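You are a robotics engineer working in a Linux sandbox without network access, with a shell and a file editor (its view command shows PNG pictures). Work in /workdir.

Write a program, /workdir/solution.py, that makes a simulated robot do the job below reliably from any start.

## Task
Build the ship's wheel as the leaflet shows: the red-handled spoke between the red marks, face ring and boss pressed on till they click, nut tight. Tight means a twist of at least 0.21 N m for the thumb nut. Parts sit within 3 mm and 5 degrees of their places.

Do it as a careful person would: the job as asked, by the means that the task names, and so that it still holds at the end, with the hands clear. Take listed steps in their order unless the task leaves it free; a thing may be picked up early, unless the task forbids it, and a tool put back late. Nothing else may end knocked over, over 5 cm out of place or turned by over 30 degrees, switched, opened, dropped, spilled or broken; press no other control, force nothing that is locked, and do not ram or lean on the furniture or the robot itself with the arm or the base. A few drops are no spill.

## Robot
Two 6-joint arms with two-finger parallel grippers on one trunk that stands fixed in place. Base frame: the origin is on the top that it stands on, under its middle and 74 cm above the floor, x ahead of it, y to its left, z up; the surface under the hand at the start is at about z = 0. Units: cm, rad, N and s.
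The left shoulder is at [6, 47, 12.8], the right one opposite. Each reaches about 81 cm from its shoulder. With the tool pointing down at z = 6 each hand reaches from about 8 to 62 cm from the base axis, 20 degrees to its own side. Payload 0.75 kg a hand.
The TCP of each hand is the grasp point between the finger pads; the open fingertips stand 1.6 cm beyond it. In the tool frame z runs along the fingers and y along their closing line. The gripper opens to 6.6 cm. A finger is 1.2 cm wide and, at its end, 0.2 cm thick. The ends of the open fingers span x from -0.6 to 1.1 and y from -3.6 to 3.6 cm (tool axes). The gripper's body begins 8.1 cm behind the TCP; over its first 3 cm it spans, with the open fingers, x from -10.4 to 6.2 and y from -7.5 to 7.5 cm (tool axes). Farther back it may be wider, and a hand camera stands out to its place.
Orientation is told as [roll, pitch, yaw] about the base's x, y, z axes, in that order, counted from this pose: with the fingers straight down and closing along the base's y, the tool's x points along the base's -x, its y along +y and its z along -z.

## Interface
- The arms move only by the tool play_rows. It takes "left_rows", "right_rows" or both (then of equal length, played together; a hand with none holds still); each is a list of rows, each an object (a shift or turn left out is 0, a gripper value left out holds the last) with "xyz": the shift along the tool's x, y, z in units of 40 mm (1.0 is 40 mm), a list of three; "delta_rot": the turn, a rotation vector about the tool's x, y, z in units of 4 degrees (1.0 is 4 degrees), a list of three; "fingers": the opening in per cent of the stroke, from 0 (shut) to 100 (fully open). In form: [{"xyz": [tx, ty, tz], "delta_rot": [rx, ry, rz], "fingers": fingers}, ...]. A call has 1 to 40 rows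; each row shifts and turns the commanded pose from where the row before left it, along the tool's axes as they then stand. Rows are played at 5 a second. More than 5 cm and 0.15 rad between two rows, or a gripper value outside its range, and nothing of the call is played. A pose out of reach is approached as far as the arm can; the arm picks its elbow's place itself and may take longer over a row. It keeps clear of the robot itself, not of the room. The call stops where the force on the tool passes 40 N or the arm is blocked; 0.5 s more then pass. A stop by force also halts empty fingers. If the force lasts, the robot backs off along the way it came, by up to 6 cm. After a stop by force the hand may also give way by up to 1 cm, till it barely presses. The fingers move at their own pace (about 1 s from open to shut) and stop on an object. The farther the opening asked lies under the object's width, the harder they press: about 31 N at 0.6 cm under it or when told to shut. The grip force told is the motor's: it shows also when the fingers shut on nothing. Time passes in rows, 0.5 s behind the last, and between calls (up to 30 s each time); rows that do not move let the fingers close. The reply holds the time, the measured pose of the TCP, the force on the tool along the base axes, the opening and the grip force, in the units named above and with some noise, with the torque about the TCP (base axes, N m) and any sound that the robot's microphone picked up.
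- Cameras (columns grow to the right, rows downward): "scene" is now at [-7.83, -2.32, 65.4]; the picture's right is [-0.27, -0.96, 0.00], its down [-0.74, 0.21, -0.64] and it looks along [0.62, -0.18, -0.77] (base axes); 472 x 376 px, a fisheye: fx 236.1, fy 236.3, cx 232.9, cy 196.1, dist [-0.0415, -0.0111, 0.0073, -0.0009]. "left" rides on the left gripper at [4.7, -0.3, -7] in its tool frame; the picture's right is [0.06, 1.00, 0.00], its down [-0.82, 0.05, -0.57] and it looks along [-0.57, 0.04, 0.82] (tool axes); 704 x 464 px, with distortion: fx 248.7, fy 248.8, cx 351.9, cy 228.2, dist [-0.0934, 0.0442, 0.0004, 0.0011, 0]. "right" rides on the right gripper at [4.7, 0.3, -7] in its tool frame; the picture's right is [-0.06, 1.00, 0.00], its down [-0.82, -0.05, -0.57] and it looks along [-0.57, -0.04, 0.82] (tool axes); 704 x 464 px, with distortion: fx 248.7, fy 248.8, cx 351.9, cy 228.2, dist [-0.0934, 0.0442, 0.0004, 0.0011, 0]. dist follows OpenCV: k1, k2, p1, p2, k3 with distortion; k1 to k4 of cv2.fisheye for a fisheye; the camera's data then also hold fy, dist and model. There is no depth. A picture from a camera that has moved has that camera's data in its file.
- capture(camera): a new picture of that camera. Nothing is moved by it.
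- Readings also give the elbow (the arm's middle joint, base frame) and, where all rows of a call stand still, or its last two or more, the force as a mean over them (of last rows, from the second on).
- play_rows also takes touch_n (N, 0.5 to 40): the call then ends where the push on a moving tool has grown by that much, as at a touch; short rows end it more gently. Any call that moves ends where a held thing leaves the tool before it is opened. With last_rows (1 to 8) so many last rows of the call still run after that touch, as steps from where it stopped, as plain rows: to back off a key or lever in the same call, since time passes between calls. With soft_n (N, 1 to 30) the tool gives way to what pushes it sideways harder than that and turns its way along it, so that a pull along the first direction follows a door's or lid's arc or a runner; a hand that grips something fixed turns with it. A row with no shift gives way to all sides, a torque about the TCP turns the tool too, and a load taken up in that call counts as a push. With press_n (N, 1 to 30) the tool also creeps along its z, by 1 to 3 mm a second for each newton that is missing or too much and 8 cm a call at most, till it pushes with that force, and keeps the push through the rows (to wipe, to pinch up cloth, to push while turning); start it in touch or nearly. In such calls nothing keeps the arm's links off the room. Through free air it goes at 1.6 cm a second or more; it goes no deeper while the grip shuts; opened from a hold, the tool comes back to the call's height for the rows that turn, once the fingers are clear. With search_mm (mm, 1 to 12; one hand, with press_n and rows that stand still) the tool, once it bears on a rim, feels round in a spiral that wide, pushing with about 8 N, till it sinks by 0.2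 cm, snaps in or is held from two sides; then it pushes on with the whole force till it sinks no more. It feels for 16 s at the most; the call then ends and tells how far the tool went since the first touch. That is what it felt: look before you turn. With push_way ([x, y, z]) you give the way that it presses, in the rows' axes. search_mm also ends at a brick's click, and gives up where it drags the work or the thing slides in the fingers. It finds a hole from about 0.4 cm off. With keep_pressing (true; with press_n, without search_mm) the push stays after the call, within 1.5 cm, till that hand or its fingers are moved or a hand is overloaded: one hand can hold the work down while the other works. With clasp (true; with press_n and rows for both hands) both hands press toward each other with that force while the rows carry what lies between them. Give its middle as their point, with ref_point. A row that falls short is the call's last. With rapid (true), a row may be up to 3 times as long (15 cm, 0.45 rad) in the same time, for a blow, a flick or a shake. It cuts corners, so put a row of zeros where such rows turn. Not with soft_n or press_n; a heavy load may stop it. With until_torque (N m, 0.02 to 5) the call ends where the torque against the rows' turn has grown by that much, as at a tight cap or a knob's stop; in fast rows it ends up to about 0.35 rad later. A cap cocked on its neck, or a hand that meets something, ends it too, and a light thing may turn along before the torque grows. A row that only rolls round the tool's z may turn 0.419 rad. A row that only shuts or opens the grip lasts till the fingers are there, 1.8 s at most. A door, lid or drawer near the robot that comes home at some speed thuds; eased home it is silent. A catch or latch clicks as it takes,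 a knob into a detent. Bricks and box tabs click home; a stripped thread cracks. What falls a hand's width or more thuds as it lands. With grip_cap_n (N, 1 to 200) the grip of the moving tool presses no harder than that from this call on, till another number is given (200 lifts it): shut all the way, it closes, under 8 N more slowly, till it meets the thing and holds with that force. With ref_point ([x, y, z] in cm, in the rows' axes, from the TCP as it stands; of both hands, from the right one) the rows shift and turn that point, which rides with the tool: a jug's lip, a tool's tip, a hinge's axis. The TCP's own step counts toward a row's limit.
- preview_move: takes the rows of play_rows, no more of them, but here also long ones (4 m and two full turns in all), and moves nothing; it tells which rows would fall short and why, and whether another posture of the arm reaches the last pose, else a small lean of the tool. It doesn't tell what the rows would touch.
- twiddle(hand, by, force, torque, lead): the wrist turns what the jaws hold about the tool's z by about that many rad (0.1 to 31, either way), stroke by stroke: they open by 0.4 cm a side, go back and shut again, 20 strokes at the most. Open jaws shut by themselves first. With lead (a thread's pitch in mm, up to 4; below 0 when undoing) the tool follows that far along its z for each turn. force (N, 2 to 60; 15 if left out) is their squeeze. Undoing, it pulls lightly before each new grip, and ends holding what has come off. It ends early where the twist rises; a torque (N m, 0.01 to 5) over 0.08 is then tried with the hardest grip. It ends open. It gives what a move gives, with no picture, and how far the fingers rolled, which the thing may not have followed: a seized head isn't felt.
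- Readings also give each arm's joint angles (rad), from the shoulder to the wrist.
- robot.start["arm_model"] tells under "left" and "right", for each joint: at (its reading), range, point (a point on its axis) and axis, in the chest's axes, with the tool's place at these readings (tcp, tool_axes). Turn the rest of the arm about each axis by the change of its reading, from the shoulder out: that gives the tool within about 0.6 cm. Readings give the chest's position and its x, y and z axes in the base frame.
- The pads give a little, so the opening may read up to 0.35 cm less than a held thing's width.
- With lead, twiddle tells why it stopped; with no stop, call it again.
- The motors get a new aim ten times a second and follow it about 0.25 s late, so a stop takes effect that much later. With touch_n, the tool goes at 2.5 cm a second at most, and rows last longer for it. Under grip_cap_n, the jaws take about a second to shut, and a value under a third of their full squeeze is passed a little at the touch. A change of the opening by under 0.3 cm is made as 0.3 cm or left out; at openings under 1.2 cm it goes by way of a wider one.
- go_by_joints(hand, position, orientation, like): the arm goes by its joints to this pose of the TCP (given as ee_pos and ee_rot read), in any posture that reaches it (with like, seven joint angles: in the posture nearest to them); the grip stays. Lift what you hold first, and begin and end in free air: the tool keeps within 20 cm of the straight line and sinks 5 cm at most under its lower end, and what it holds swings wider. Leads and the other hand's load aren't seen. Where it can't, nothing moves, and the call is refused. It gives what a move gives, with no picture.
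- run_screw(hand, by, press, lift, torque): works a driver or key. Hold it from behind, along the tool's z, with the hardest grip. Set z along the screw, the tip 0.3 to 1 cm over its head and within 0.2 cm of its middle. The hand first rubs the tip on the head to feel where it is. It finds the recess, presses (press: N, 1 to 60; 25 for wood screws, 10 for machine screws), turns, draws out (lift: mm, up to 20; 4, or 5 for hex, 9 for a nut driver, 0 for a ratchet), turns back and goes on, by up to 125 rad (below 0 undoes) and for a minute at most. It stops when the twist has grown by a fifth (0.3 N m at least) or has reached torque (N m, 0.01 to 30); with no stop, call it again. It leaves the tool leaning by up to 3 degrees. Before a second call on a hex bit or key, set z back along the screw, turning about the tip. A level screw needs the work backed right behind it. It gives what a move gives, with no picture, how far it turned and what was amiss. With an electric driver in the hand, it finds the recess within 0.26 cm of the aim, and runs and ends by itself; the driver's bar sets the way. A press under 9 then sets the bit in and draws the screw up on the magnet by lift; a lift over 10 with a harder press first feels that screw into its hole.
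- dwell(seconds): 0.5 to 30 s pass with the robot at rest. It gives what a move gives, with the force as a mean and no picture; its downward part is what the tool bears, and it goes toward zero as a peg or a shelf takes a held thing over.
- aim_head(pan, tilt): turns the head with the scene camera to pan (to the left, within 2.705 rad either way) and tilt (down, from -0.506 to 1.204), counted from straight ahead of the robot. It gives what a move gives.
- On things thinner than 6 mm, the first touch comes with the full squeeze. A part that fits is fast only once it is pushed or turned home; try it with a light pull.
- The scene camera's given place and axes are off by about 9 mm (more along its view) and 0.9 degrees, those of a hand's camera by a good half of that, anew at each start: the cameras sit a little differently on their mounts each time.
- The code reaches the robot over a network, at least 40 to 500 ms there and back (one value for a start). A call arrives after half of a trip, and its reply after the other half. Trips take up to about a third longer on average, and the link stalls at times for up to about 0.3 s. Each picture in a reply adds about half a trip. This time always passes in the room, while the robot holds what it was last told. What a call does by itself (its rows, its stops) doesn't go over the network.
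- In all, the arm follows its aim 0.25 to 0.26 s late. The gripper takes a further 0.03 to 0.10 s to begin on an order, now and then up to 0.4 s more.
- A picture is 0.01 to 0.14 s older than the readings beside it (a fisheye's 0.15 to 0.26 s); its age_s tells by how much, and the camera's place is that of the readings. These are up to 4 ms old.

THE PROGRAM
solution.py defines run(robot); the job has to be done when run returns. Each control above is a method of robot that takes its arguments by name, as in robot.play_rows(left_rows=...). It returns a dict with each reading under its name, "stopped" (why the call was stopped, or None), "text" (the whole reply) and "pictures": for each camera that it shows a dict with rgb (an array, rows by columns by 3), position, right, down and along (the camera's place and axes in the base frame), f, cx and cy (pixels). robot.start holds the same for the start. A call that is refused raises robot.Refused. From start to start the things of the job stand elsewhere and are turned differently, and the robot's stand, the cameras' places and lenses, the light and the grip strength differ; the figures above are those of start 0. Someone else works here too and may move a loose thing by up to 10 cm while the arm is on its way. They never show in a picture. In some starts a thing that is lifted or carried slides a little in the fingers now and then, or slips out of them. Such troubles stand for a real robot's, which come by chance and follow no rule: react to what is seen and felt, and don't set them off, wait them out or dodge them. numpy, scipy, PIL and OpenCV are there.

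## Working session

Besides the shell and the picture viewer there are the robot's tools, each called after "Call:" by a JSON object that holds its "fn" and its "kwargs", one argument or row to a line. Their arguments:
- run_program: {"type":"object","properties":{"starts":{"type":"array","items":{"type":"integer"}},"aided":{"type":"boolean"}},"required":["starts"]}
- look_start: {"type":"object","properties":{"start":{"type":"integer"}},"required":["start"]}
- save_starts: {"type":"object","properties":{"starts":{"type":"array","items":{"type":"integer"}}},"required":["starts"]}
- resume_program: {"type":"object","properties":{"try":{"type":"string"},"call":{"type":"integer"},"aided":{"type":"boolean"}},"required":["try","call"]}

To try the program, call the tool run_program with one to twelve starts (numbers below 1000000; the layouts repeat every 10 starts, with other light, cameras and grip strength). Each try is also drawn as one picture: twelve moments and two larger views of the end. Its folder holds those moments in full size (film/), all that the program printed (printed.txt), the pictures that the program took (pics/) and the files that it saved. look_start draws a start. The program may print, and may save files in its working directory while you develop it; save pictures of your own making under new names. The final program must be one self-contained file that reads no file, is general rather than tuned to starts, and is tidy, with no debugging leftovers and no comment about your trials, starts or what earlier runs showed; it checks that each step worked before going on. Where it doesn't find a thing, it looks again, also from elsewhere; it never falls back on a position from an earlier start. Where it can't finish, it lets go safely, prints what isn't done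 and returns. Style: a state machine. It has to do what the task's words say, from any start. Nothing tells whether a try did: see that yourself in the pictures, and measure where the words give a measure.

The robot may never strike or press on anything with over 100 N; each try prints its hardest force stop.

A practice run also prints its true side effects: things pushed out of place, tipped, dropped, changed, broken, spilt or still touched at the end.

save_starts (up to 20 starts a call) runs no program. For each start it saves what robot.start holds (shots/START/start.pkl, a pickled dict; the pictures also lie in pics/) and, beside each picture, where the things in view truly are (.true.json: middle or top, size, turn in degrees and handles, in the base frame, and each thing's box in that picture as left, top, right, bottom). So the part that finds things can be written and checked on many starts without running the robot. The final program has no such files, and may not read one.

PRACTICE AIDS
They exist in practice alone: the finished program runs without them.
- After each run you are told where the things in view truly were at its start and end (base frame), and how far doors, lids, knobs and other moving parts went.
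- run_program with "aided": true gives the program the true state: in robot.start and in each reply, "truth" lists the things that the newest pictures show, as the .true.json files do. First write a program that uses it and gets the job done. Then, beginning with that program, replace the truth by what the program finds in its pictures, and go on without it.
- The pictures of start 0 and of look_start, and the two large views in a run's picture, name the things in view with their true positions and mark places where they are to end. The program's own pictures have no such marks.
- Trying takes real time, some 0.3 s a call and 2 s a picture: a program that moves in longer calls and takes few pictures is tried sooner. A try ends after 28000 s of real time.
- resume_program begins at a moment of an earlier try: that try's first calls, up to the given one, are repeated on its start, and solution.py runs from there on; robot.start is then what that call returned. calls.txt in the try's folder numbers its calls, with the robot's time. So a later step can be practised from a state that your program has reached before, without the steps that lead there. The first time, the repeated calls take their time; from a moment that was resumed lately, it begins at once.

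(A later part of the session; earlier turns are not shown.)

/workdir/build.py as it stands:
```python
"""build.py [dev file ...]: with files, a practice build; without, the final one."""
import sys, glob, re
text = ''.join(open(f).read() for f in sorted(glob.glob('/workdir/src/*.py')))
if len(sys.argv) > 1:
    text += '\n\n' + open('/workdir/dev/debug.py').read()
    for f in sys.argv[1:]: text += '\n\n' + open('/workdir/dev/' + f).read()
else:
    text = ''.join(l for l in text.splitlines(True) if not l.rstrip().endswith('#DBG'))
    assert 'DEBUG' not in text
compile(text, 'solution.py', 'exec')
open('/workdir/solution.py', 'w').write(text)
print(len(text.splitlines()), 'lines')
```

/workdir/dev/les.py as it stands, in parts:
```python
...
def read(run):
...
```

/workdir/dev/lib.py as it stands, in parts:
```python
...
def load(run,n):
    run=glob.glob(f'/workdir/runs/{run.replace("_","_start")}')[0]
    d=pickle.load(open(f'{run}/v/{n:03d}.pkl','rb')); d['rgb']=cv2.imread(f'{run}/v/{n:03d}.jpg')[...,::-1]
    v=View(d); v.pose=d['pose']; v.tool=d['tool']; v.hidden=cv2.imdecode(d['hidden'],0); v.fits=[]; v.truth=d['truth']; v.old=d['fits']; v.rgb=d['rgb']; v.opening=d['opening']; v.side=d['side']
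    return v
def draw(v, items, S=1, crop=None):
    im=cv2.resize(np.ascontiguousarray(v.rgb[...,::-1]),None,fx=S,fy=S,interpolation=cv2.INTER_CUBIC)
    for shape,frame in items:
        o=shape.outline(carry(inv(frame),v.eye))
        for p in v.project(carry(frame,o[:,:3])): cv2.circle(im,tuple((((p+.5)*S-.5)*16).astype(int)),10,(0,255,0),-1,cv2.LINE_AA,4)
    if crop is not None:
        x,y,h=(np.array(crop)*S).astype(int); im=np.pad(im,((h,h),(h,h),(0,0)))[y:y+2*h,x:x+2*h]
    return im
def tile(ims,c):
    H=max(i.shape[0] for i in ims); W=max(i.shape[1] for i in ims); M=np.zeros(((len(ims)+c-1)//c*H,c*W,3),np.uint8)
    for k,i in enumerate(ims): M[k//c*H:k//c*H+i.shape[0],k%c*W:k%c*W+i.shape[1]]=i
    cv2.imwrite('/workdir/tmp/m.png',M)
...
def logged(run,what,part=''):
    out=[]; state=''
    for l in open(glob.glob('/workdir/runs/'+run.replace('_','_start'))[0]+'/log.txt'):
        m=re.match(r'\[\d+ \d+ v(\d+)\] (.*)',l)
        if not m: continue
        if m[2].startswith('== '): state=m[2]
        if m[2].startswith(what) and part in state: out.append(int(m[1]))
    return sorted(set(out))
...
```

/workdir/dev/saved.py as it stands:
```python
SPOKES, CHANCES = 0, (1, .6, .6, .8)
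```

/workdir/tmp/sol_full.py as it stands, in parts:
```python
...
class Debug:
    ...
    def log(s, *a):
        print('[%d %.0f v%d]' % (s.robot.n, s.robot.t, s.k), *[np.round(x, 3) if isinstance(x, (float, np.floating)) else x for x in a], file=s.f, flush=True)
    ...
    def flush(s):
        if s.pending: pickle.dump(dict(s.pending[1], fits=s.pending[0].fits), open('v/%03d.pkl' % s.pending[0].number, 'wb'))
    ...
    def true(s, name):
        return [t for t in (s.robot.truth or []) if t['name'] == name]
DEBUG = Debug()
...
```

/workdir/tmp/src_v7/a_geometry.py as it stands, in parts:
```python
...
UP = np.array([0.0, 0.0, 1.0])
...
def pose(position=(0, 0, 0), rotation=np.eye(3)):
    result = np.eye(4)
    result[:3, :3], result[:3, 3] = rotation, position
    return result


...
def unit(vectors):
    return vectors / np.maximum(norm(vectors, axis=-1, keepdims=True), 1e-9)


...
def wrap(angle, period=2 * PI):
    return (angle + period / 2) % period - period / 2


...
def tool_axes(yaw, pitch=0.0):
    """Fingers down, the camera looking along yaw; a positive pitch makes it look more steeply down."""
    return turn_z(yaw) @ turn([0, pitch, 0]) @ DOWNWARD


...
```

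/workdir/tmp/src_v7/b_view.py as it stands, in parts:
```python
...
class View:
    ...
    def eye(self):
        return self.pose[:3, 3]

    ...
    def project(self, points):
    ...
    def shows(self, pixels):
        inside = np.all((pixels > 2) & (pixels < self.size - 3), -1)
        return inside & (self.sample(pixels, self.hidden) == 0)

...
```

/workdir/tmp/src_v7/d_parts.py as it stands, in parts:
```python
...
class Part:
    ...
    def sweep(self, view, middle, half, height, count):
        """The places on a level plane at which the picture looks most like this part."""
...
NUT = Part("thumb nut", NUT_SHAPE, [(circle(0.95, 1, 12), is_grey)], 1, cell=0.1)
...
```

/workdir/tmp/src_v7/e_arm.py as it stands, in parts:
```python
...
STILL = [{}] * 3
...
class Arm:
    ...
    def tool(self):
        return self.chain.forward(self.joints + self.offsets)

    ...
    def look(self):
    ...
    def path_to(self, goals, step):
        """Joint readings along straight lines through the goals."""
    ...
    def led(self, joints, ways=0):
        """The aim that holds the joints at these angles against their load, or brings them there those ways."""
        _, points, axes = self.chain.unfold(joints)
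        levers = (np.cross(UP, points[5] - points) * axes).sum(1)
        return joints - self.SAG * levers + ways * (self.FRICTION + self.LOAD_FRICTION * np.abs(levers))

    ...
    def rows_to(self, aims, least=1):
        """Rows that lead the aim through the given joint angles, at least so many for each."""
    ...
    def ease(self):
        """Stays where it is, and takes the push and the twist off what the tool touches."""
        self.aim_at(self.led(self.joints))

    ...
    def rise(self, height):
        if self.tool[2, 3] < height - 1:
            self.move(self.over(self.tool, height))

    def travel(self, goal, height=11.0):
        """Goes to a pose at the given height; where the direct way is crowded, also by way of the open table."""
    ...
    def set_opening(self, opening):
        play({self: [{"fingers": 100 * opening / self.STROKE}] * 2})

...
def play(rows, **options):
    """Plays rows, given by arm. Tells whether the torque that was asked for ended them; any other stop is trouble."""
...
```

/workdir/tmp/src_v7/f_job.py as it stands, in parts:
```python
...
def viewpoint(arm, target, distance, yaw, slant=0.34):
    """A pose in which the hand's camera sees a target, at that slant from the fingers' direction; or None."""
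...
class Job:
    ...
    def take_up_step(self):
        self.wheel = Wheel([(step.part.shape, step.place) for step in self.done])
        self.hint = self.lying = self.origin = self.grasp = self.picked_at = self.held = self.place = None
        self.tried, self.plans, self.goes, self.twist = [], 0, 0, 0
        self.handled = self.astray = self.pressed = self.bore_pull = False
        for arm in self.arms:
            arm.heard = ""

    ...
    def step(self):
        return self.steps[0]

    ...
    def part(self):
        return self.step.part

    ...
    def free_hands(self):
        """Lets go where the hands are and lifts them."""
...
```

```bash
cd /workdir; export OMP_NUM_THREADS=1 OPENBLAS_NUM_THREADS=1; cat > tmp/t1.py <<'E'
exec(open('/workdir/dev/lib.py').read())
ims=[]
for n in range(88,104):
    try: v=load('043_122',n)
    except Exception as e: continue
    T=[t for t in v.truth if t['name']=='thumb nut']
    if not T: print(n,'no'); continue
    p=v.project(np.array([T[0]['centre']]))[0]; print(n,T[0]['centre'],T[0]['yaw'],T[0]['tilt'],p.round(),v.eye.round(),norm(v.eye-T[0]['centre']).round())
    if v.shows(p[None])[0]: ims.append(draw(v,[],4,(p[0],p[1],40)))
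tile(ims[:12],4)
E
python3 tmp/t1.py
```

```text
88 no
89 [37.7, -43.3, 1.4] -76.0 0 [299. 164.] [ 30. -36.  32.] 32.0
90 [37.7, -43.3, 1.4] -76.0 0 [368. 148.] [ 36. -47.  14.] 13.0
91 [36.0, -23.1, 2.4] -64.0 90 [ 95. 249.] [26. -1. 24.] 33.0
92 [36.0, -23.1, 2.4] -64.0 90 [ -727. -4347.] [29. -3. 22.] 30.0
93 [36.0, -23.1, 2.4] -64.0 90 [305. 146.] [ 31. -17.  32.] 31.0
94 [36.0, -23.1, 2.4] -64.0 90 [264. 157.] [ 30. -12.  32.] 32.0
95 [36.0, -23.1, 2.4] -64.0 90 [148. 275.] [24. -7. 15.] 24.0
96 [36.0, -23.1, 2.4] -64.0 90 [231. 194.] [26. -7. 32.] 35.0
97 [36.0, -23.1, 2.4] -64.0 90 [262. 156.] [ 30. -12.  32.] 32.0
98 [36.0, -23.1, 2.4] -64.0 90 [131. 288.] [24. -6. 14.] 24.0
99 [36.0, -23.1, 2.4] -64.0 90 [227. 195.] [26. -6. 32.] 36.0
100 [36.0, -23.1, 2.4] -64.0 90 [-2318. -3084.] [30. -7. 17.] 23.0
101 [36.0, -23.1, 2.4] -64.0 90 [184. 172.] [27. -7. 31.] 34.0
102 [36.0, -23.1, 2.4] -64.0 90 [264. 155.] [ 30. -12.  32.] 32.0
103 [36.0, -23.1, 2.4] -64.0 90 [ 20705. -30446.] [33. -8. 15.] 19.0
```

View /workdir/tmp/m.png

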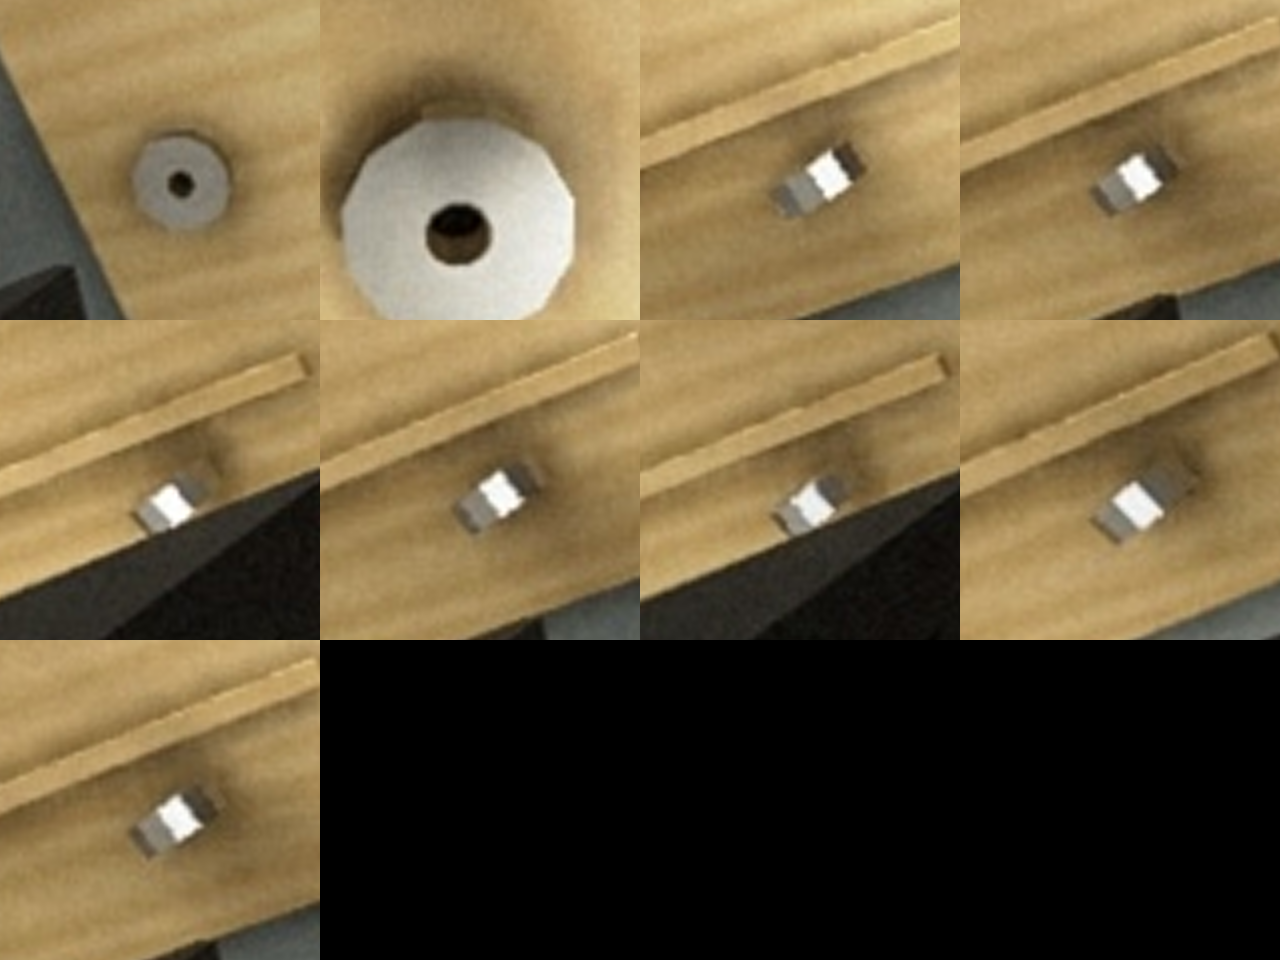

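```bash
cd /workdir; cat > dev/toss.py <<'E'
class Tosser(Job):
    """Drops the small parts in mid-travel, again and again, and logs how they land."""
    def __init__(s, robot):
        super().__init__(robot)
        s.rng = np.random.default_rng(int(abs(robot.start['left_ee_pos'][0] * 1e4 + robot.start['pictures']['scene']['f'] * 1e3)))
        s.steps = [s.steps[k] for k in WHICH]; s.take_up_step(); s.count = 0; s.uncalibrated = [s.arms[0]]
    def truth(s):
        r = s.robot.capture(camera='scene')
        name = {'boss': 'red boss'}.get(s.part.name, s.part.name)
        return [(t['centre'], t['yaw'], t['tilt']) for t in r.get('truth') or [] if t['name'] == name]
    def carry(s):
        arm = s.arm; arm.rise(11); arm.ease()
        here = arm.tool[:3, 3]
        while True:
            target = np.array([s.rng.uniform(24, 42), s.rng.uniform(-46, -20), 11])
            if 7 < norm((target - here)[:2]) < 20: break
        far = pose(target + 8 * unit(target - here) * [1, 1, 0], arm.tool[:3, :3])
        try: path = arm.path_to([far], 3)
        except Trouble: path = arm.path_to([pose(target, tool_axes(0))], 3)
        rows = arm.rows_to([arm.led(j) for j in path[1:]])
        k = max(0, len(rows) - 5)
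        rows[k] = dict(rows[k], fingers=100 * min(6.6, s.step.width + 1.5) / 6.6)
        play({arm: rows + STILL}); s.held = None
        s.hint = arm.tool[:3, 3] * [1, 1, 0] + 2 * UP
        arm.set_opening(6.6); arm.travel(pose((22, -34, 24), tool_axes(0, .1)), 16); v = arm.look()
        name = {'boss': 'red boss'}.get(s.part.name, s.part.name)
        T = [(t['centre'], t['yaw'], t['tilt']) for t in DEBUG.true(name)] or s.truth()
        print('DROP', s.part.name, s.hint[:2].round(), T); DEBUG.log('DROP', s.part.name, T)
        s.count += 1; s.lying = None; s.tried = []; s.origin = None
        tipped = not T or T[0][2] > 25
        if T: s.hint = np.array([*T[0][0][:2], 2.])
        if tipped and T:
            for dist, yaw, off in ((30, 0, (0, 0, 0)), (30, 0, (-6, 8, 0)), (30, 0, (5, -9, 0)), (16, 0, (0, 0, 0)), (16, 1.2, (0, 0, 0)), (16, -1.2, (0, 0, 0))):
                g = viewpoint(arm, s.hint + off, dist, yaw, .2)
                if g is not None: arm.travel(g); arm.look(); DEBUG.log('TIPPEDVIEW', s.part.name)
        if (tipped and not RIGHTING) or s.count >= COUNT:
            s.count = 0; s.steps.pop(0)
            if not s.steps: return None
            s.take_up_step()
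        return s.find_part
    def give_up(s):
        print('GIVE UP', s.part.name, s.truth()); s.free_hands(); s.count = 0; s.steps.pop(0)
        if s.steps:
            s.take_up_step(); return s.find_part
def run(robot):
    job = Tosser(DEBUG.wrap(robot)); job.PATIENCE = PATIENCE
    try: job.run()
    finally: DEBUG.flush()
E
echo "WHICH, COUNT, RIGHTING, PATIENCE = (11, 10, 9), 7, False, 4" > dev/saved.py; python3 build.py saved.py toss.py
```

```text
1933 lines
```

Call:
{"fn": "run_program", "kwargs": {
  "starts": [120,121,122,123,124,125],
  "aided": true
}}

```text
start 120: the program ran to its end; ended at 953 s after 865 calls; force stops 1, the hardest at 46 N; side effects: none; picture: runs/045_start120/film.png
truly, at the start (base frame, cm): wheel back middle [21.1, -0.9, 3.1], turned 152.0 degrees; red handled spoke middle [30.1, 30.9, 2.3], turned -87.0 degrees; spoke middle [30.3, 27.1, 2.3], turned -87.0 degrees; spoke middle [30.5, 23.3, 2.3], turned -87.0 degrees; spoke middle [29.2, 49.8, 2.3], turned -87.0 degrees; spoke middle [29.4, 46.0, 2.3], turned -87.0 degrees; spoke middle [29.5, 42.3, 2.3], turned -87.0 degrees; spoke middle [29.7, 38.5, 2.3], turned -87.0 degrees; spoke middle [29.9, 34.7, 2.3], turned -87.0 degrees; hub plate middle [28.6, -31.7, 1.4], turned -88.0 degrees; face ring middle [27.1, -30.9, 2.2], turned 16.0 degrees; thumb nut middle [33.8, -47.0, 1.4], turned -88.0 degrees; red boss middle [24.9, -49.0, 1.8], turned 179.0 degrees; leaflet middle [55.0, -2.3, 13.3], turned -91.0 degrees; wheel parts board middle [28.8, -35.7, 0.8], turned -88.0 degrees; wheel parts board middle [29.3, 36.6, 1.3], turned -87.0 degrees
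truly, at the end (base frame, cm): wheel back middle [21.1, -0.9, 3.1], turned 152.0 degrees; red handled spoke middle [30.1, 30.9, 2.3], turned -87.0 degrees; spoke middle [30.3, 27.1, 2.3], turned -87.0 degrees; spoke middle [30.5, 23.3, 2.3], turned -87.0 degrees; spoke middle [29.2, 49.8, 2.3], turned -87.0 degrees; spoke middle [29.4, 46.0, 2.3], turned -87.0 degrees; spoke middle [29.5, 42.3, 2.3], turned -87.0 degrees; spoke middle [29.7, 38.5, 2.3], turned -87.0 degrees; spoke middle [29.9, 34.7, 2.3], turned -87.0 degrees; hub plate middle [34.2, -33.9, 3.3], turned -86.0 degrees; face ring middle [27.3, -30.8, 2.2], turned 16.0 degrees; thumb nut middle [32.5, -40.8, 1.4], turned -77.0 degrees; red boss middle [29.2, -36.5, 1.8], turned 178.0 degrees; wheel parts board middle [29.3, 36.6, 1.3], turned -87.0 degrees; wheel parts board middle [28.8, -35.7, 0.8], turned -88.0 degrees
truly, parts that move: left small pail handle turns from 0 (shut) to 266 (open) degrees: -0 at the start, -0 to -0 on the way, -0 at the end
DROP boss [ 26. -28.] [([25.0, -44.1, 1.8], 178.0, 0)]
Setback with the boss: something is in the way of the fingers.
DROP boss [ 28. -28.] [([25.1, -42.7, 1.8], 176.0, 0)]
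Setback with the boss: something is in the way of the fingers.
DROP boss [ 41. -30.] [([29.8, -39.2, 3.7], 173.0, 0)]
DROP boss [ 33. -13.] [([31.0, -27.9, 1.8], 169.0, 0)]
DROP boss [ 30. -49.] [([30.5, -35.8, 1.8], 156.0, 0)]
Setback with the boss: a move was stopped: stopped (right hand): the force on the tool passed its limit at 46 N (the readings are from after the stop); the commanded pose is now the measured one.
Setback with the boss: it is not where it was.
GIVE UP boss [([30.5, -35.7, 1.8], 156.0, 0)]
DROP thumb nut [ 29. -25.] [([32.6, -40.2, 2.3], -93.0, 43)]
Setback with the hub plate: a move was stopped: stopped (right hand): the held thing left the tool; the commanded pose is now the measured one.
DROP hub plate [ 34. -13.] [([30.0, -27.1, 1.4], -78.0, 0)]
DROP hub plate [ 33. -47.] [([30.6, -32.0, 1.4], -80.0, 0)]
Setback with the hub plate: something is in the way of the fingers.
DROP hub plate [ 34. -50.] [([31.4, -36.9, 3.3], -81.0, 0)]
DROP hub plate [ 28. -53.] [([30.9, -39.2, 3.3], -83.0, 0)]
Setback with the hub plate: a move was stopped: stopped (right hand): the held thing left the tool; the commanded pose is now the measured one.
DROP hub plate [ 37. -13.] [([31.9, -29.3, 2.3], -73.0, 21)]
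DROP hub plate [ 46. -44.] [([33.6, -34.9, 3.3], -84.0, 0)]
DROP hub plate [ 42. -20.] [([34.2, -33.9, 3.3], -86.0, 0)]

start 121: the program ran to its end; ended at 705 s after 647 calls; force stops 1, the hardest at 44 N; side effects: none; picture: runs/045_start121/film.png
truly, at the start (base frame, cm): wheel back middle [24.8, 1.0, 3.1], turned 76.0 degrees; red handled spoke middle [37.0, 30.9, 2.3], turned -91.0 degrees; spoke middle [37.0, 27.1, 2.3], turned -91.0 degrees; spoke middle [36.9, 23.3, 2.3], turned -91.0 degrees; spoke middle [37.4, 49.9, 2.3], turned -91.0 degrees; spoke middle [37.3, 46.1, 2.3], turned -91.0 degrees; spoke middle [37.3, 42.3, 2.3], turned -91.0 degrees; spoke middle [37.2, 38.5, 2.3], turned -91.0 degrees; spoke middle [37.1, 34.7, 2.3], turned -91.0 degrees; hub plate middle [31.7, -29.7, 1.4], turned -92.0 degrees; face ring middle [31.7, -29.7, 2.2], turned -92.0 degrees; thumb nut middle [35.6, -46.4, 1.4], turned 76.0 degrees; red boss middle [28.2, -45.6, 1.8], turned -32.0 degrees; wheel parts board middle [31.6, -33.7, 0.8], turned -92.0 degrees; wheel parts board middle [36.6, 36.7, 1.3], turned -91.0 degrees; leaflet middle [58.9, -8.4, 13.3], turned -86.0 degrees
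truly, at the end (base frame, cm): wheel back middle [24.8, 1.0, 3.1], turned 76.0 degrees; red handled spoke middle [37.0, 30.9, 2.3], turned -91.0 degrees; spoke middle [37.0, 27.1, 2.3], turned -91.0 degrees; spoke middle [36.9, 23.3, 2.3], turned -91.0 degrees; spoke middle [37.4, 49.9, 2.3], turned -91.0 degrees; spoke middle [37.3, 46.1, 2.3], turned -91.0 degrees; spoke middle [37.3, 42.3, 2.3], turned -91.0 degrees; spoke middle [37.2, 38.5, 2.3], turned -91.0 degrees; spoke middle [37.1, 34.7, 2.3], turned -91.0 degrees; hub plate middle [33.9, -37.5, 3.3], turned -100.0 degrees; face ring middle [31.8, -29.7, 2.2], turned -91.0 degrees; thumb nut middle [30.2, -42.4, 1.4], turned -76.0 degrees; red boss middle [27.9, -31.7, 1.8], turned -134.0 degrees; wheel parts board middle [36.6, 36.7, 1.3], turned -91.0 degrees; wheel parts board middle [31.7, -33.7, 0.8], turned -92.0 degrees
truly, parts that move: left small pail handle turns from 0 (shut) to 266 (open) degrees: -0 at the start, -0 to -0 on the way, -0 at the end
DROP boss [ 33. -23.] [([29.1, -37.6, 3.7], -33.0, 0)]
DROP boss [ 30. -17.] [([27.7, -33.0, 1.8], -116.0, 171)]
DROP thumb nut [ 21. -27.] [([30.0, -42.4, 1.4], -77.0, 180)]
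DROP hub plate [ 18. -23.] [([30.3, -29.2, 1.4], -90.0, 0)]
DROP hub plate [ 35. -49.] [([31.3, -34.2, 1.4], -85.0, 0)]
Setback with the hub plate: a move was stopped: stopped (right hand): the force on the tool passed its limit at 44 N (the readings are from after the stop); the commanded pose is now the measured one.
DROP hub plate [ 30. -53.] [([30.7, -40.2, 3.1], -84.0, 14)]
DROP hub plate [ 17. -37.] [([26.0, -41.1, 1.9], -99.0, 10)]
Setback with the hub plate: something is in the way of the fingers.
DROP hub plate [ 40. -20.] [([31.2, -32.5, 2.2], -100.0, 17)]
DROP hub plate [ 47. -39.] [([32.5, -33.6, 1.4], -103.0, 0)]
Setback with the hub plate: something is in the way of the fingers.
DROP hub plate [ 39. -51.] [([33.9, -37.5, 3.3], -100.0, 0)]

start 122: the program ran to its end; ended at 1203 s after 918 calls; force stops 0; side effects: none; picture: runs/045_start122/film.png
truly, at the start (base frame, cm): wheel back middle [29.7, 1.7, 3.1], turned -31.0 degrees; red handled spoke middle [35.9, 30.9, 2.3], turned -93.0 degrees; spoke middle [35.7, 27.1, 2.3], turned -93.0 degrees; spoke middle [35.5, 23.3, 2.3], turned -93.0 degrees; spoke middle [36.9, 49.9, 2.3], turned -93.0 degrees; spoke middle [36.7, 46.1, 2.3], turned -93.0 degrees; spoke middle [36.5, 42.3, 2.3], turned -93.0 degrees; spoke middle [36.3, 38.5, 2.3], turned -93.0 degrees; spoke middle [36.1, 34.7, 2.3], turned -93.0 degrees; hub plate middle [29.5, -29.3, 1.4], turned -76.0 degrees; face ring middle [29.5, -29.3, 2.2], turned -76.0 degrees; thumb nut middle [37.7, -43.3, 1.4], turned -76.0 degrees; red boss middle [29.0, -45.5, 1.8], turned -76.0 degrees; leaflet middle [60.4, 3.5, 13.3], turned -91.0 degrees; wheel parts board middle [35.6, 36.7, 1.3], turned -93.0 degrees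; wheel parts board middle [30.5, -33.2, 0.8], turned -76.0 degrees
truly, at the end (base frame, cm): wheel back middle [29.7, 1.7, 3.1], turned -31.0 degrees; red handled spoke middle [35.9, 30.9, 2.3], turned -93.0 degrees; spoke middle [35.7, 27.1, 2.3], turned -93.0 degrees; spoke middle [35.5, 23.3, 2.3], turned -93.0 degrees; spoke middle [36.9, 49.9, 2.3], turned -93.0 degrees; spoke middle [36.7, 46.1, 2.3], turned -93.0 degrees; spoke middle [36.5, 42.3, 2.3], turned -93.0 degrees; spoke middle [36.3, 38.5, 2.3], turned -93.0 degrees; spoke middle [36.1, 34.7, 2.3], turned -93.0 degrees; hub plate middle [32.8, -31.7, 1.8], turned -106.0 degrees; face ring middle [30.3, -27.9, 2.2], turned -79.0 degrees; thumb nut middle [27.0, -38.7, 2.0], turned -75.0 degrees; red boss middle [28.4, -32.6, 1.8], turned 151.0 degrees; wheel parts board middle [35.6, 36.7, 1.3], turned -93.0 degrees; wheel parts board middle [30.5, -33.2, 0.8], turned -76.0 degrees
truly, parts that move: left small pail handle turns from 0 (shut) to 266 (open) degrees: -0 at the start, -0 to -0 on the way, -0 at the end
DROP boss [ 40. -30.] [([29.6, -44.1, 1.8], -77.0, 0)]
DROP boss [ 42. -18.] [([33.5, -33.4, 1.8], 117.0, 180)]
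DROP thumb nut [ 17. -36.] [([30.0, -40.9, 1.4], -73.0, 0)]
Setback with the thumb nut: something is in the way of the fingers.
DROP thumb nut [ 48. -37.] [([34.9, -39.6, 1.4], -80.0, 0)]
DROP thumb nut [ 21. -41.] [([33.1, -40.2, 1.4], -69.0, 0)]
DROP thumb nut [ 17. -47.] [([29.3, -42.0, 1.4], -78.0, 0)]
DROP thumb nut [ 30. -16.] [([29.3, -31.1, 2.4], -75.0, 0)]
DROP thumb nut [ 22. -52.] [([27.0, -38.7, 2.0], -75.0, 25)]
Setback with the thumb nut: something is in the way of the fingers.
Setback with the thumb nut: something is in the way of the fingers.
Setback with the thumb nut: something is in the way of the fingers.
GIVE UP thumb nut [([27.0, -38.7, 2.0], -75.0, 25)]
DROP hub plate [ 45. -24.] [([31.1, -28.7, 1.4], -82.0, 0)]
DROP hub plate [ 44. -38.] [([35.7, -32.2, 3.3], -81.0, 0)]
DROP hub plate [ 20. -42.] [([32.2, -33.6, 3.2], -81.0, 4)]
DROP hub plate [ 42. -20.] [([32.5, -31.0, 2.4], -100.0, 21)]
Setback with the hub plate: something is in the way of the fingers.
Setback with the hub plate: something is in the way of the fingers.
DROP hub plate [ 29. -15.] [([31.8, -29.5, 1.4], -105.0, 0)]
DROP hub plate [ 42. -44.] [([33.0, -31.9, 2.4], -112.0, 22)]
DROP hub plate [ 30. -16.] [([32.8, -31.7, 1.8], -106.0, 8)]

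start 123: the program ran to its end; ended at 957 s after 924 calls; force stops 2, the hardest at 49 N; side effects: none; picture: runs/045_start123/film.png
truly, at the start (base frame, cm): wheel back middle [24.2, 0.2, 3.1], turned 138.0 degrees; red handled spoke middle [34.7, 27.6, 2.3], turned -81.0 degrees; spoke middle [35.2, 23.8, 2.3], turned -81.0 degrees; spoke middle [35.8, 20.0, 2.3], turned -81.0 degrees; spoke middle [31.8, 46.3, 2.3], turned -81.0 degrees; spoke middle [32.4, 42.6, 2.3], turned -81.0 degrees; spoke middle [33.0, 38.8, 2.3], turned -81.0 degrees; spoke middle [33.5, 35.1, 2.3], turned -81.0 degrees; spoke middle [34.1, 31.3, 2.3], turned -81.0 degrees; hub plate middle [20.1, -49.1, 1.4], turned 93.0 degrees; face ring middle [30.7, -27.6, 2.2], turned 91.0 degrees; thumb nut middle [35.2, -46.1, 1.4], turned -92.0 degrees; red boss middle [26.2, -45.8, 1.8], turned -92.0 degrees; leaflet middle [61.2, 8.3, 13.3], turned -91.0 degrees; wheel parts board middle [31.1, -34.5, 0.8], turned -92.0 degrees; wheel parts board middle [33.3, 33.2, 1.3], turned -81.0 degrees
truly, at the end (base frame, cm): wheel back middle [24.2, 0.2, 3.1], turned 138.0 degrees; red handled spoke middle [34.7, 27.6, 2.3], turned -81.0 degrees; spoke middle [35.2, 23.8, 2.3], turned -81.0 degrees; spoke middle [35.8, 20.0, 2.3], turned -81.0 degrees; spoke middle [31.8, 46.3, 2.3], turned -81.0 degrees; spoke middle [32.4, 42.6, 2.3], turned -81.0 degrees; spoke middle [33.0, 38.8, 2.3], turned -81.0 degrees; spoke middle [33.5, 35.1, 2.3], turned -81.0 degrees; spoke middle [34.1, 31.3, 2.3], turned -81.0 degrees; hub plate middle [32.0, -32.9, 2.6], turned 94.0 degrees; face ring middle [30.7, -27.6, 2.2], turned 91.0 degrees; thumb nut middle [35.5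, -29.4, 1.8], turned 155.0 degrees; red boss middle [27.3, -41.8, 1.8], turned 123.0 degrees; wheel parts board middle [31.2, -34.5, 0.8], turned -92.0 degrees; wheel parts board middle [33.3, 33.2, 1.3], turned -81.0 degrees; leaflet middle [61.2, 8.3, 13.3], turned -91.0 degrees
truly, parts that move: left small pail handle turns from 0 (shut) to 266 (open) degrees: -0 at the start, -0 to -0 on the way, -0 at the end
DROP boss [ 46. -39.] [([32.9, -43.4, 1.8], -95.0, 0)]
Setback with the boss: a move was stopped: stopped (right hand): the force on the tool passed its limit at 43 N (the readings are from after the stop); the commanded pose is now the measured one.
DROP boss [ 21. -25.] [([26.3, -33.5, 3.7], -100.0, 0)]
DROP boss [ 39. -17.] [([29.3, -29.7, 1.8], -97.0, 0)]
DROP boss [ 48. -20.] [([35.1, -26.4, 2.1], -102.0, 17)]
DROP boss [ 36. -48.] [([35.3, -33.5, 3.7], -103.0, 0)]
DROP boss [ 17. -31.] [([31.2, -32.8, 1.8], -115.0, 0)]
Setback with the boss: a move was stopped: stopped (right hand): the force on the tool passed its limit at 49 N (the readings are from after the stop); the commanded pose is now the measured one.
DROP boss [ 46. -44.] [([34.8, -35.4, 3.7], -108.0, 0)]
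DROP thumb nut [ 34. -20.] [([34.0, -30.1, 1.4], -96.0, 0)]
DROP thumb nut [ 30. -12.] [([32.8, -25.1, 1.4], -102.0, 0)]
DROP thumb nut [ 38. -50.] [([35.5, -29.4, 1.8], 155.0, 163)]
DROP hub plate [ 39. -36.] [([25.8, -44.8, 1.4], 93.0, 0)]
DROP hub plate [ 43. -33.] [([30.7, -41.2, 1.4], 97.0, 0)]
DROP hub plate [ 26. -23.] [([29.0, -36.4, 3.3], 99.0, 0)]
DROP hub plate [ 33. -15.] [([30.2, -29.2, 1.4], 103.0, 0)]
DROP hub plate [ 43. -42.] [([31.4, -31.1, 1.4], 103.0, 0)]
Setback with the hub plate: something is in the way of the fingers.
Setback with the hub plate: something is in the way of the fingers.
DROP hub plate [ 38. -50.] [([32.0, -32.9, 2.6], 94.0, 26)]

start 124: the program ran to its end; ended at 981 s after 762 calls; force stops 1, the hardest at 44 N; side effects: none; picture: runs/045_start124/film.png
truly, at the start (base frame, cm): wheel back middle [25.2, 8.2, 3.1], turned 86.0 degrees; red handled spoke middle [30.3, 31.1, 2.3], turned -90.0 degrees; spoke middle [30.3, 27.3, 2.3], turned -90.0 degrees; spoke middle [30.3, 23.5, 2.3], turned -90.0 degrees; spoke middle [30.4, 50.1, 2.3], turned -90.0 degrees; spoke middle [30.4, 46.3, 2.3], turned -90.0 degrees; spoke middle [30.4, 42.5, 2.3], turned -90.0 degrees; spoke middle [30.3, 38.7, 2.3], turned -90.0 degrees; spoke middle [30.3, 34.9, 2.3], turned -90.0 degrees; hub plate middle [32.1, -21.4, 1.4], turned -82.0 degrees; face ring middle [32.1, -21.4, 2.2], turned -82.0 degrees; thumb nut middle [39.6, -38.9, 1.4], turned 140.0 degrees; red boss middle [32.0, -38.7, 1.8], turned 98.0 degrees; leaflet middle [60.3, 5.8, 13.3], turned -93.0 degrees; wheel parts board middle [29.8, 36.9, 1.3], turned -90.0 degrees; wheel parts board middle [32.7, -25.3, 0.8], turned -82.0 degrees
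truly, at the end (base frame, cm): wheel back middle [25.2, 8.2, 3.1], turned 86.0 degrees; red handled spoke middle [30.3, 31.1, 2.3], turned -90.0 degrees; spoke middle [30.3, 27.3, 2.3], turned -90.0 degrees; spoke middle [30.3, 23.5, 2.3], turned -90.0 degrees; spoke middle [30.4, 50.1, 2.3], turned -90.0 degrees; spoke middle [30.4, 46.3, 2.3], turned -90.0 degrees; spoke middle [30.4, 42.5, 2.3], turned -90.0 degrees; spoke middle [30.3, 38.7, 2.3], turned -90.0 degrees; spoke middle [30.3, 34.9, 2.3], turned -90.0 degrees; hub plate middle [30.0, -32.2, 2.6], turned -67.0 degrees; face ring middle [32.2, -21.4, 2.2], turned -81.0 degrees; thumb nut middle [33.5, -34.5, 1.4], turned -116.0 degrees; red boss middle [28.2, -45.7, 0.9], turned -85.0 degrees; wheel parts board middle [32.8, -25.3, 0.8], turned -81.0 degrees; wheel parts board middle [29.8, 36.9, 1.3], turned -90.0 degrees; leaflet middle [60.3, 5.8, 13.3], turned -93.0 degrees
truly, parts that move: left small pail handle turns from 0 (shut) to 266 (open) degrees: -0 at the start, -0 to -0 on the way, -0 at the end
DROP boss [ 42. -51.] [([32.7, -40.0, 1.8], 113.0, 0)]
DROP boss [ 47. -25.] [([36.7, -35.5, 1.8], 108.0, 0)]
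DROP boss [ 22. -51.] [([27.5, -45.6, 0.9], 99.0, 0)]
DROP boss [ 39. -23.] [([32.3, -36.1, 1.8], 106.0, 0)]
DROP boss [ 47. -31.] [([33.3, -35.9, 1.8], 102.0, 0)]
DROP boss [ 20. -52.] [([26.3, -43.8, 0.9], 110.0, 0)]
Setback with the boss: a move was stopped: stopped (right hand): the force on the tool passed its limit at 44 N (the readings are from after the stop); the commanded pose is now the measured one.
DROP boss [ 42. -42.] [([28.2, -45.7, 0.9], -85.0, 180)]
DROP thumb nut [ 30. -27.] [([38.1, -37.3, 1.4], 131.0, 0)]
DROP thumb nut [ 25. -50.] [([34.9, -40.5, 1.4], 140.0, 0)]
DROP thumb nut [ 26. -18.] [([31.0, -30.7, 3.3], 133.0, 0)]
DROP thumb nut [ 46. -34.] [([33.4, -34.4, 1.4], -117.0, 180)]
DROP hub plate [ 36. -48.] [([33.8, -35.4, 2.4], -84.0, 0)]
DROP hub plate [ 24. -13.] [([29.2, -25.5, 2.4], -77.0, 22)]
Setback with the hub plate: it is not where it was.
DROP hub plate [ 37. -44.] [([30.6, -29.6, 3.3], -81.0, 0)]
DROP hub plate [ 32. -44.] [([30.0, -32.2, 2.6], -67.0, 26)]

start 125: the program ran to its end; ended at 409 s after 344 calls; force stops 0; side effects: none; picture: runs/045_start125/film.png
truly, at the start (base frame, cm): wheel back middle [29.9, -0.3, 3.1], turned 161.0 degrees; red handled spoke middle [35.7, 29.1, 2.3], turned -98.0 degrees; spoke middle [35.2, 25.3, 2.3], turned -98.0 degrees; spoke middle [34.7, 21.5, 2.3], turned -98.0 degrees; spoke middle [38.2, 47.9, 2.3], turned -98.0 degrees; spoke middle [37.7, 44.1, 2.3], turned -98.0 degrees; spoke middle [37.2, 40.4, 2.3], turned -98.0 degrees; spoke middle [36.7, 36.6, 2.3], turned -98.0 degrees; spoke middle [36.2, 32.8, 2.3], turned -98.0 degrees; hub plate middle [41.1, -17.8, 1.2], turned 7.0 degrees; face ring middle [28.1, -32.5, 2.2], turned -178.0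 degrees; thumb nut middle [34.6, -45.0, 1.4], turned -86.0 degrees; red boss middle [25.6, -45.6, 1.8], turned -86.0 degrees; wheel parts board middle [35.9, 34.9, 1.3], turned -98.0 degrees; wheel parts board middle [29.4, -33.8, 0.8], turned -86.0 degrees; leaflet middle [61.0, 1.5, 13.3], turned -90.0 degrees
truly, at the end (base frame, cm): wheel back middle [29.9, -0.3, 3.1], turned 161.0 degrees; red handled spoke middle [35.7, 29.1, 2.3], turned -98.0 degrees; spoke middle [35.2, 25.3, 2.3], turned -98.0 degrees; spoke middle [34.7, 21.5, 2.3], turned -98.0 degrees; spoke middle [38.2, 47.9, 2.3], turned -98.0 degrees; spoke middle [37.7, 44.1, 2.3], turned -98.0 degrees; spoke middle [37.2, 40.4, 2.3], turned -98.0 degrees; spoke middle [36.7, 36.6, 2.3], turned -98.0 degrees; spoke middle [36.2, 32.8, 2.3], turned -98.0 degrees; hub plate middle [36.5, -26.8, 3.0], turned 3.0 degrees; face ring middle [28.1, -32.5, 2.2], turned -178.0 degrees; thumb nut middle [40.5, -26.3, 1.4], turned -76.0 degrees; red boss middle [29.2, -48.6, 2.2], turned -20.0 degrees; wheel parts board middle [29.4, -33.8, 0.8], turned -86.0 degrees; wheel parts board middle [35.9, 34.9, 1.3], turned -98.0 degrees; leaflet middle [61.0, 1.5, 13.3], turned -90.0 degrees
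truly, parts that move: left small pail handle turns from 0 (shut) to 266 (open) degrees: -0 at the start, -0 to -0 on the way, -0 at the end
DROP boss [ 41. -31.] [([29.2, -48.6, 2.2], -20.0, 82)]
DROP thumb nut [ 40. -18.] [([37.0, -32.2, 3.3], -82.0, 0)]
DROP thumb nut [ 37. -12.] [([40.4, -26.4, 1.4], -76.0, 180)]
DROP hub plate [ 23. -28.] [([34.3, -21.5, 2.1], 7.0, 0)]
DROP hub plate [ 40. -41.] [([36.5, -26.8, 3.0], 3.0, 38)]
```

```bash
cd /workdir; export OMP_NUM_THREADS=1 OPENBLAS_NUM_THREADS=1; cat > tmp/t1.py <<'E'
exec(open('/workdir/dev/lib.py').read())
ims=[]
for run,part,name in (('045_121','boss','red boss'),('045_122','boss','red boss'),('045_124','boss','red boss'),('045_125','boss','red boss'),('045_124','nut','thumb nut'),('045_125','nut','thumb nut')):
  ns=logged(run,'TIPPEDVIEW '+{'boss':'boss','nut':'thumb'}[part]); print(run,ns)
  for n in (ns+ns)[:6]:
    v=load(run,n)
    T=[t for t in v.truth if t['name']==name]
    if not T: print(n,'no'); ims.append(np.zeros((200,200,3),np.uint8)); continue
    p=v.project(np.array([T[0]['centre']]))[0]; d=norm(v.eye-T[0]['centre'])
    S=4 if d>22 else 2.5
    ims.append(draw(v,[],S,(p[0],p[1],100/S)))
tile(ims,6)
E
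python3 tmp/t1.py
```

```text
045_121 [15, 16, 17, 18, 19, 20]
045_122 [15, 16, 17, 18, 19, 20]
045_124 [34, 35, 36, 37, 38, 39]
045_125 [12, 13, 14, 15, 16, 17]
045_124 [52, 53, 54, 55, 56, 57]
045_125 [25, 26, 27, 28, 29, 30]
```

View /workdir/tmp/m.png

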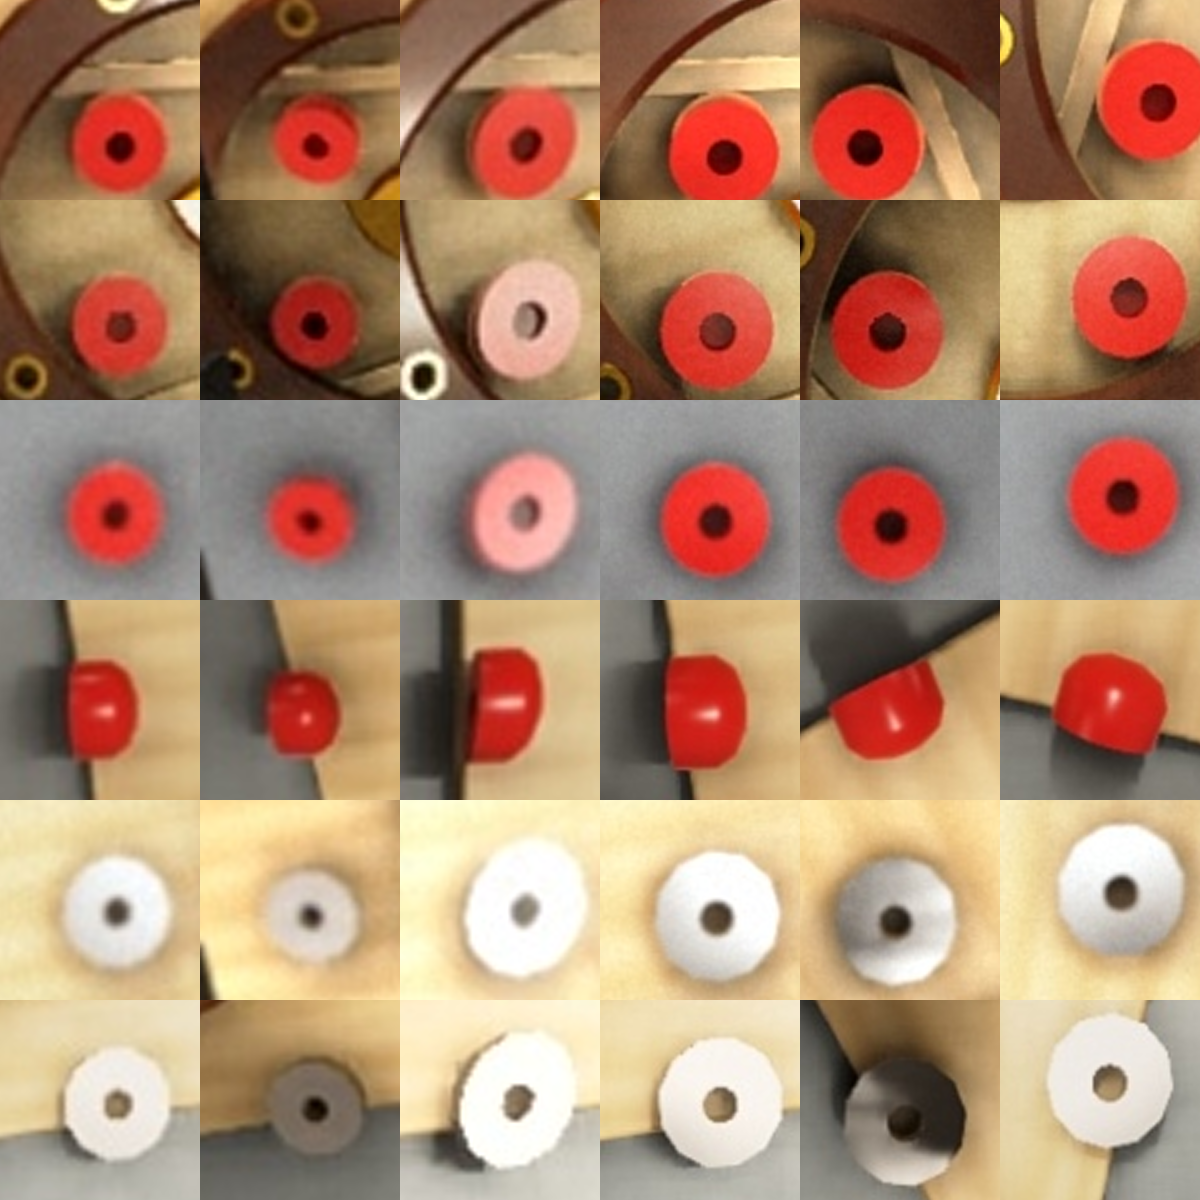

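```bash
cd /workdir; export OMP_NUM_THREADS=1 OPENBLAS_NUM_THREADS=1; cat > tmp/t2.py <<'E'
exec(open('/workdir/dev/lib.py').read())
for n in (93,94,96,97,99,101,102,105,107,110):
    try: v=load('043_122',n)
    except Exception: continue
    T=[t for t in v.truth if t['name']=='thumb nut']
    if not T: continue
    c=np.array(T[0]['centre']); p=v.project(c[None])
    if not v.shows(p)[0]: continue
    out=[]
    for h in (0.6,1.3,4):
        G=NUT.sweep(v,(33,-14),20,h,60)
        d=[norm(v.project(carry(g,UP)[None])-p) for g in G]
        k=[i for i,x in enumerate(d) if x<9]
        wheel=[norm(g[:2,3]-[29.7,1.7])<14 for g in G]
        out.append((k[0] if k else None, sum(not w for w in wheel[:k[0]]) if k else None))
    print(n,out)
E
python3 tmp/t2.py
```

```text
93 [(None, None), (None, None), (None, None)]
94 [(None, None), (None, None), (None, None)]
96 [(None, None), (None, None), (None, None)]
97 [(None, None), (None, None), (None, None)]
99 [(None, None), (None, None), (None, None)]
101 [(None, None), (None, None), (None, None)]
102 [(None, None), (None, None), (None, None)]
107 [(None, None), (None, None), (None, None)]
110 [(None, None), (None, None), (None, None)]
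```

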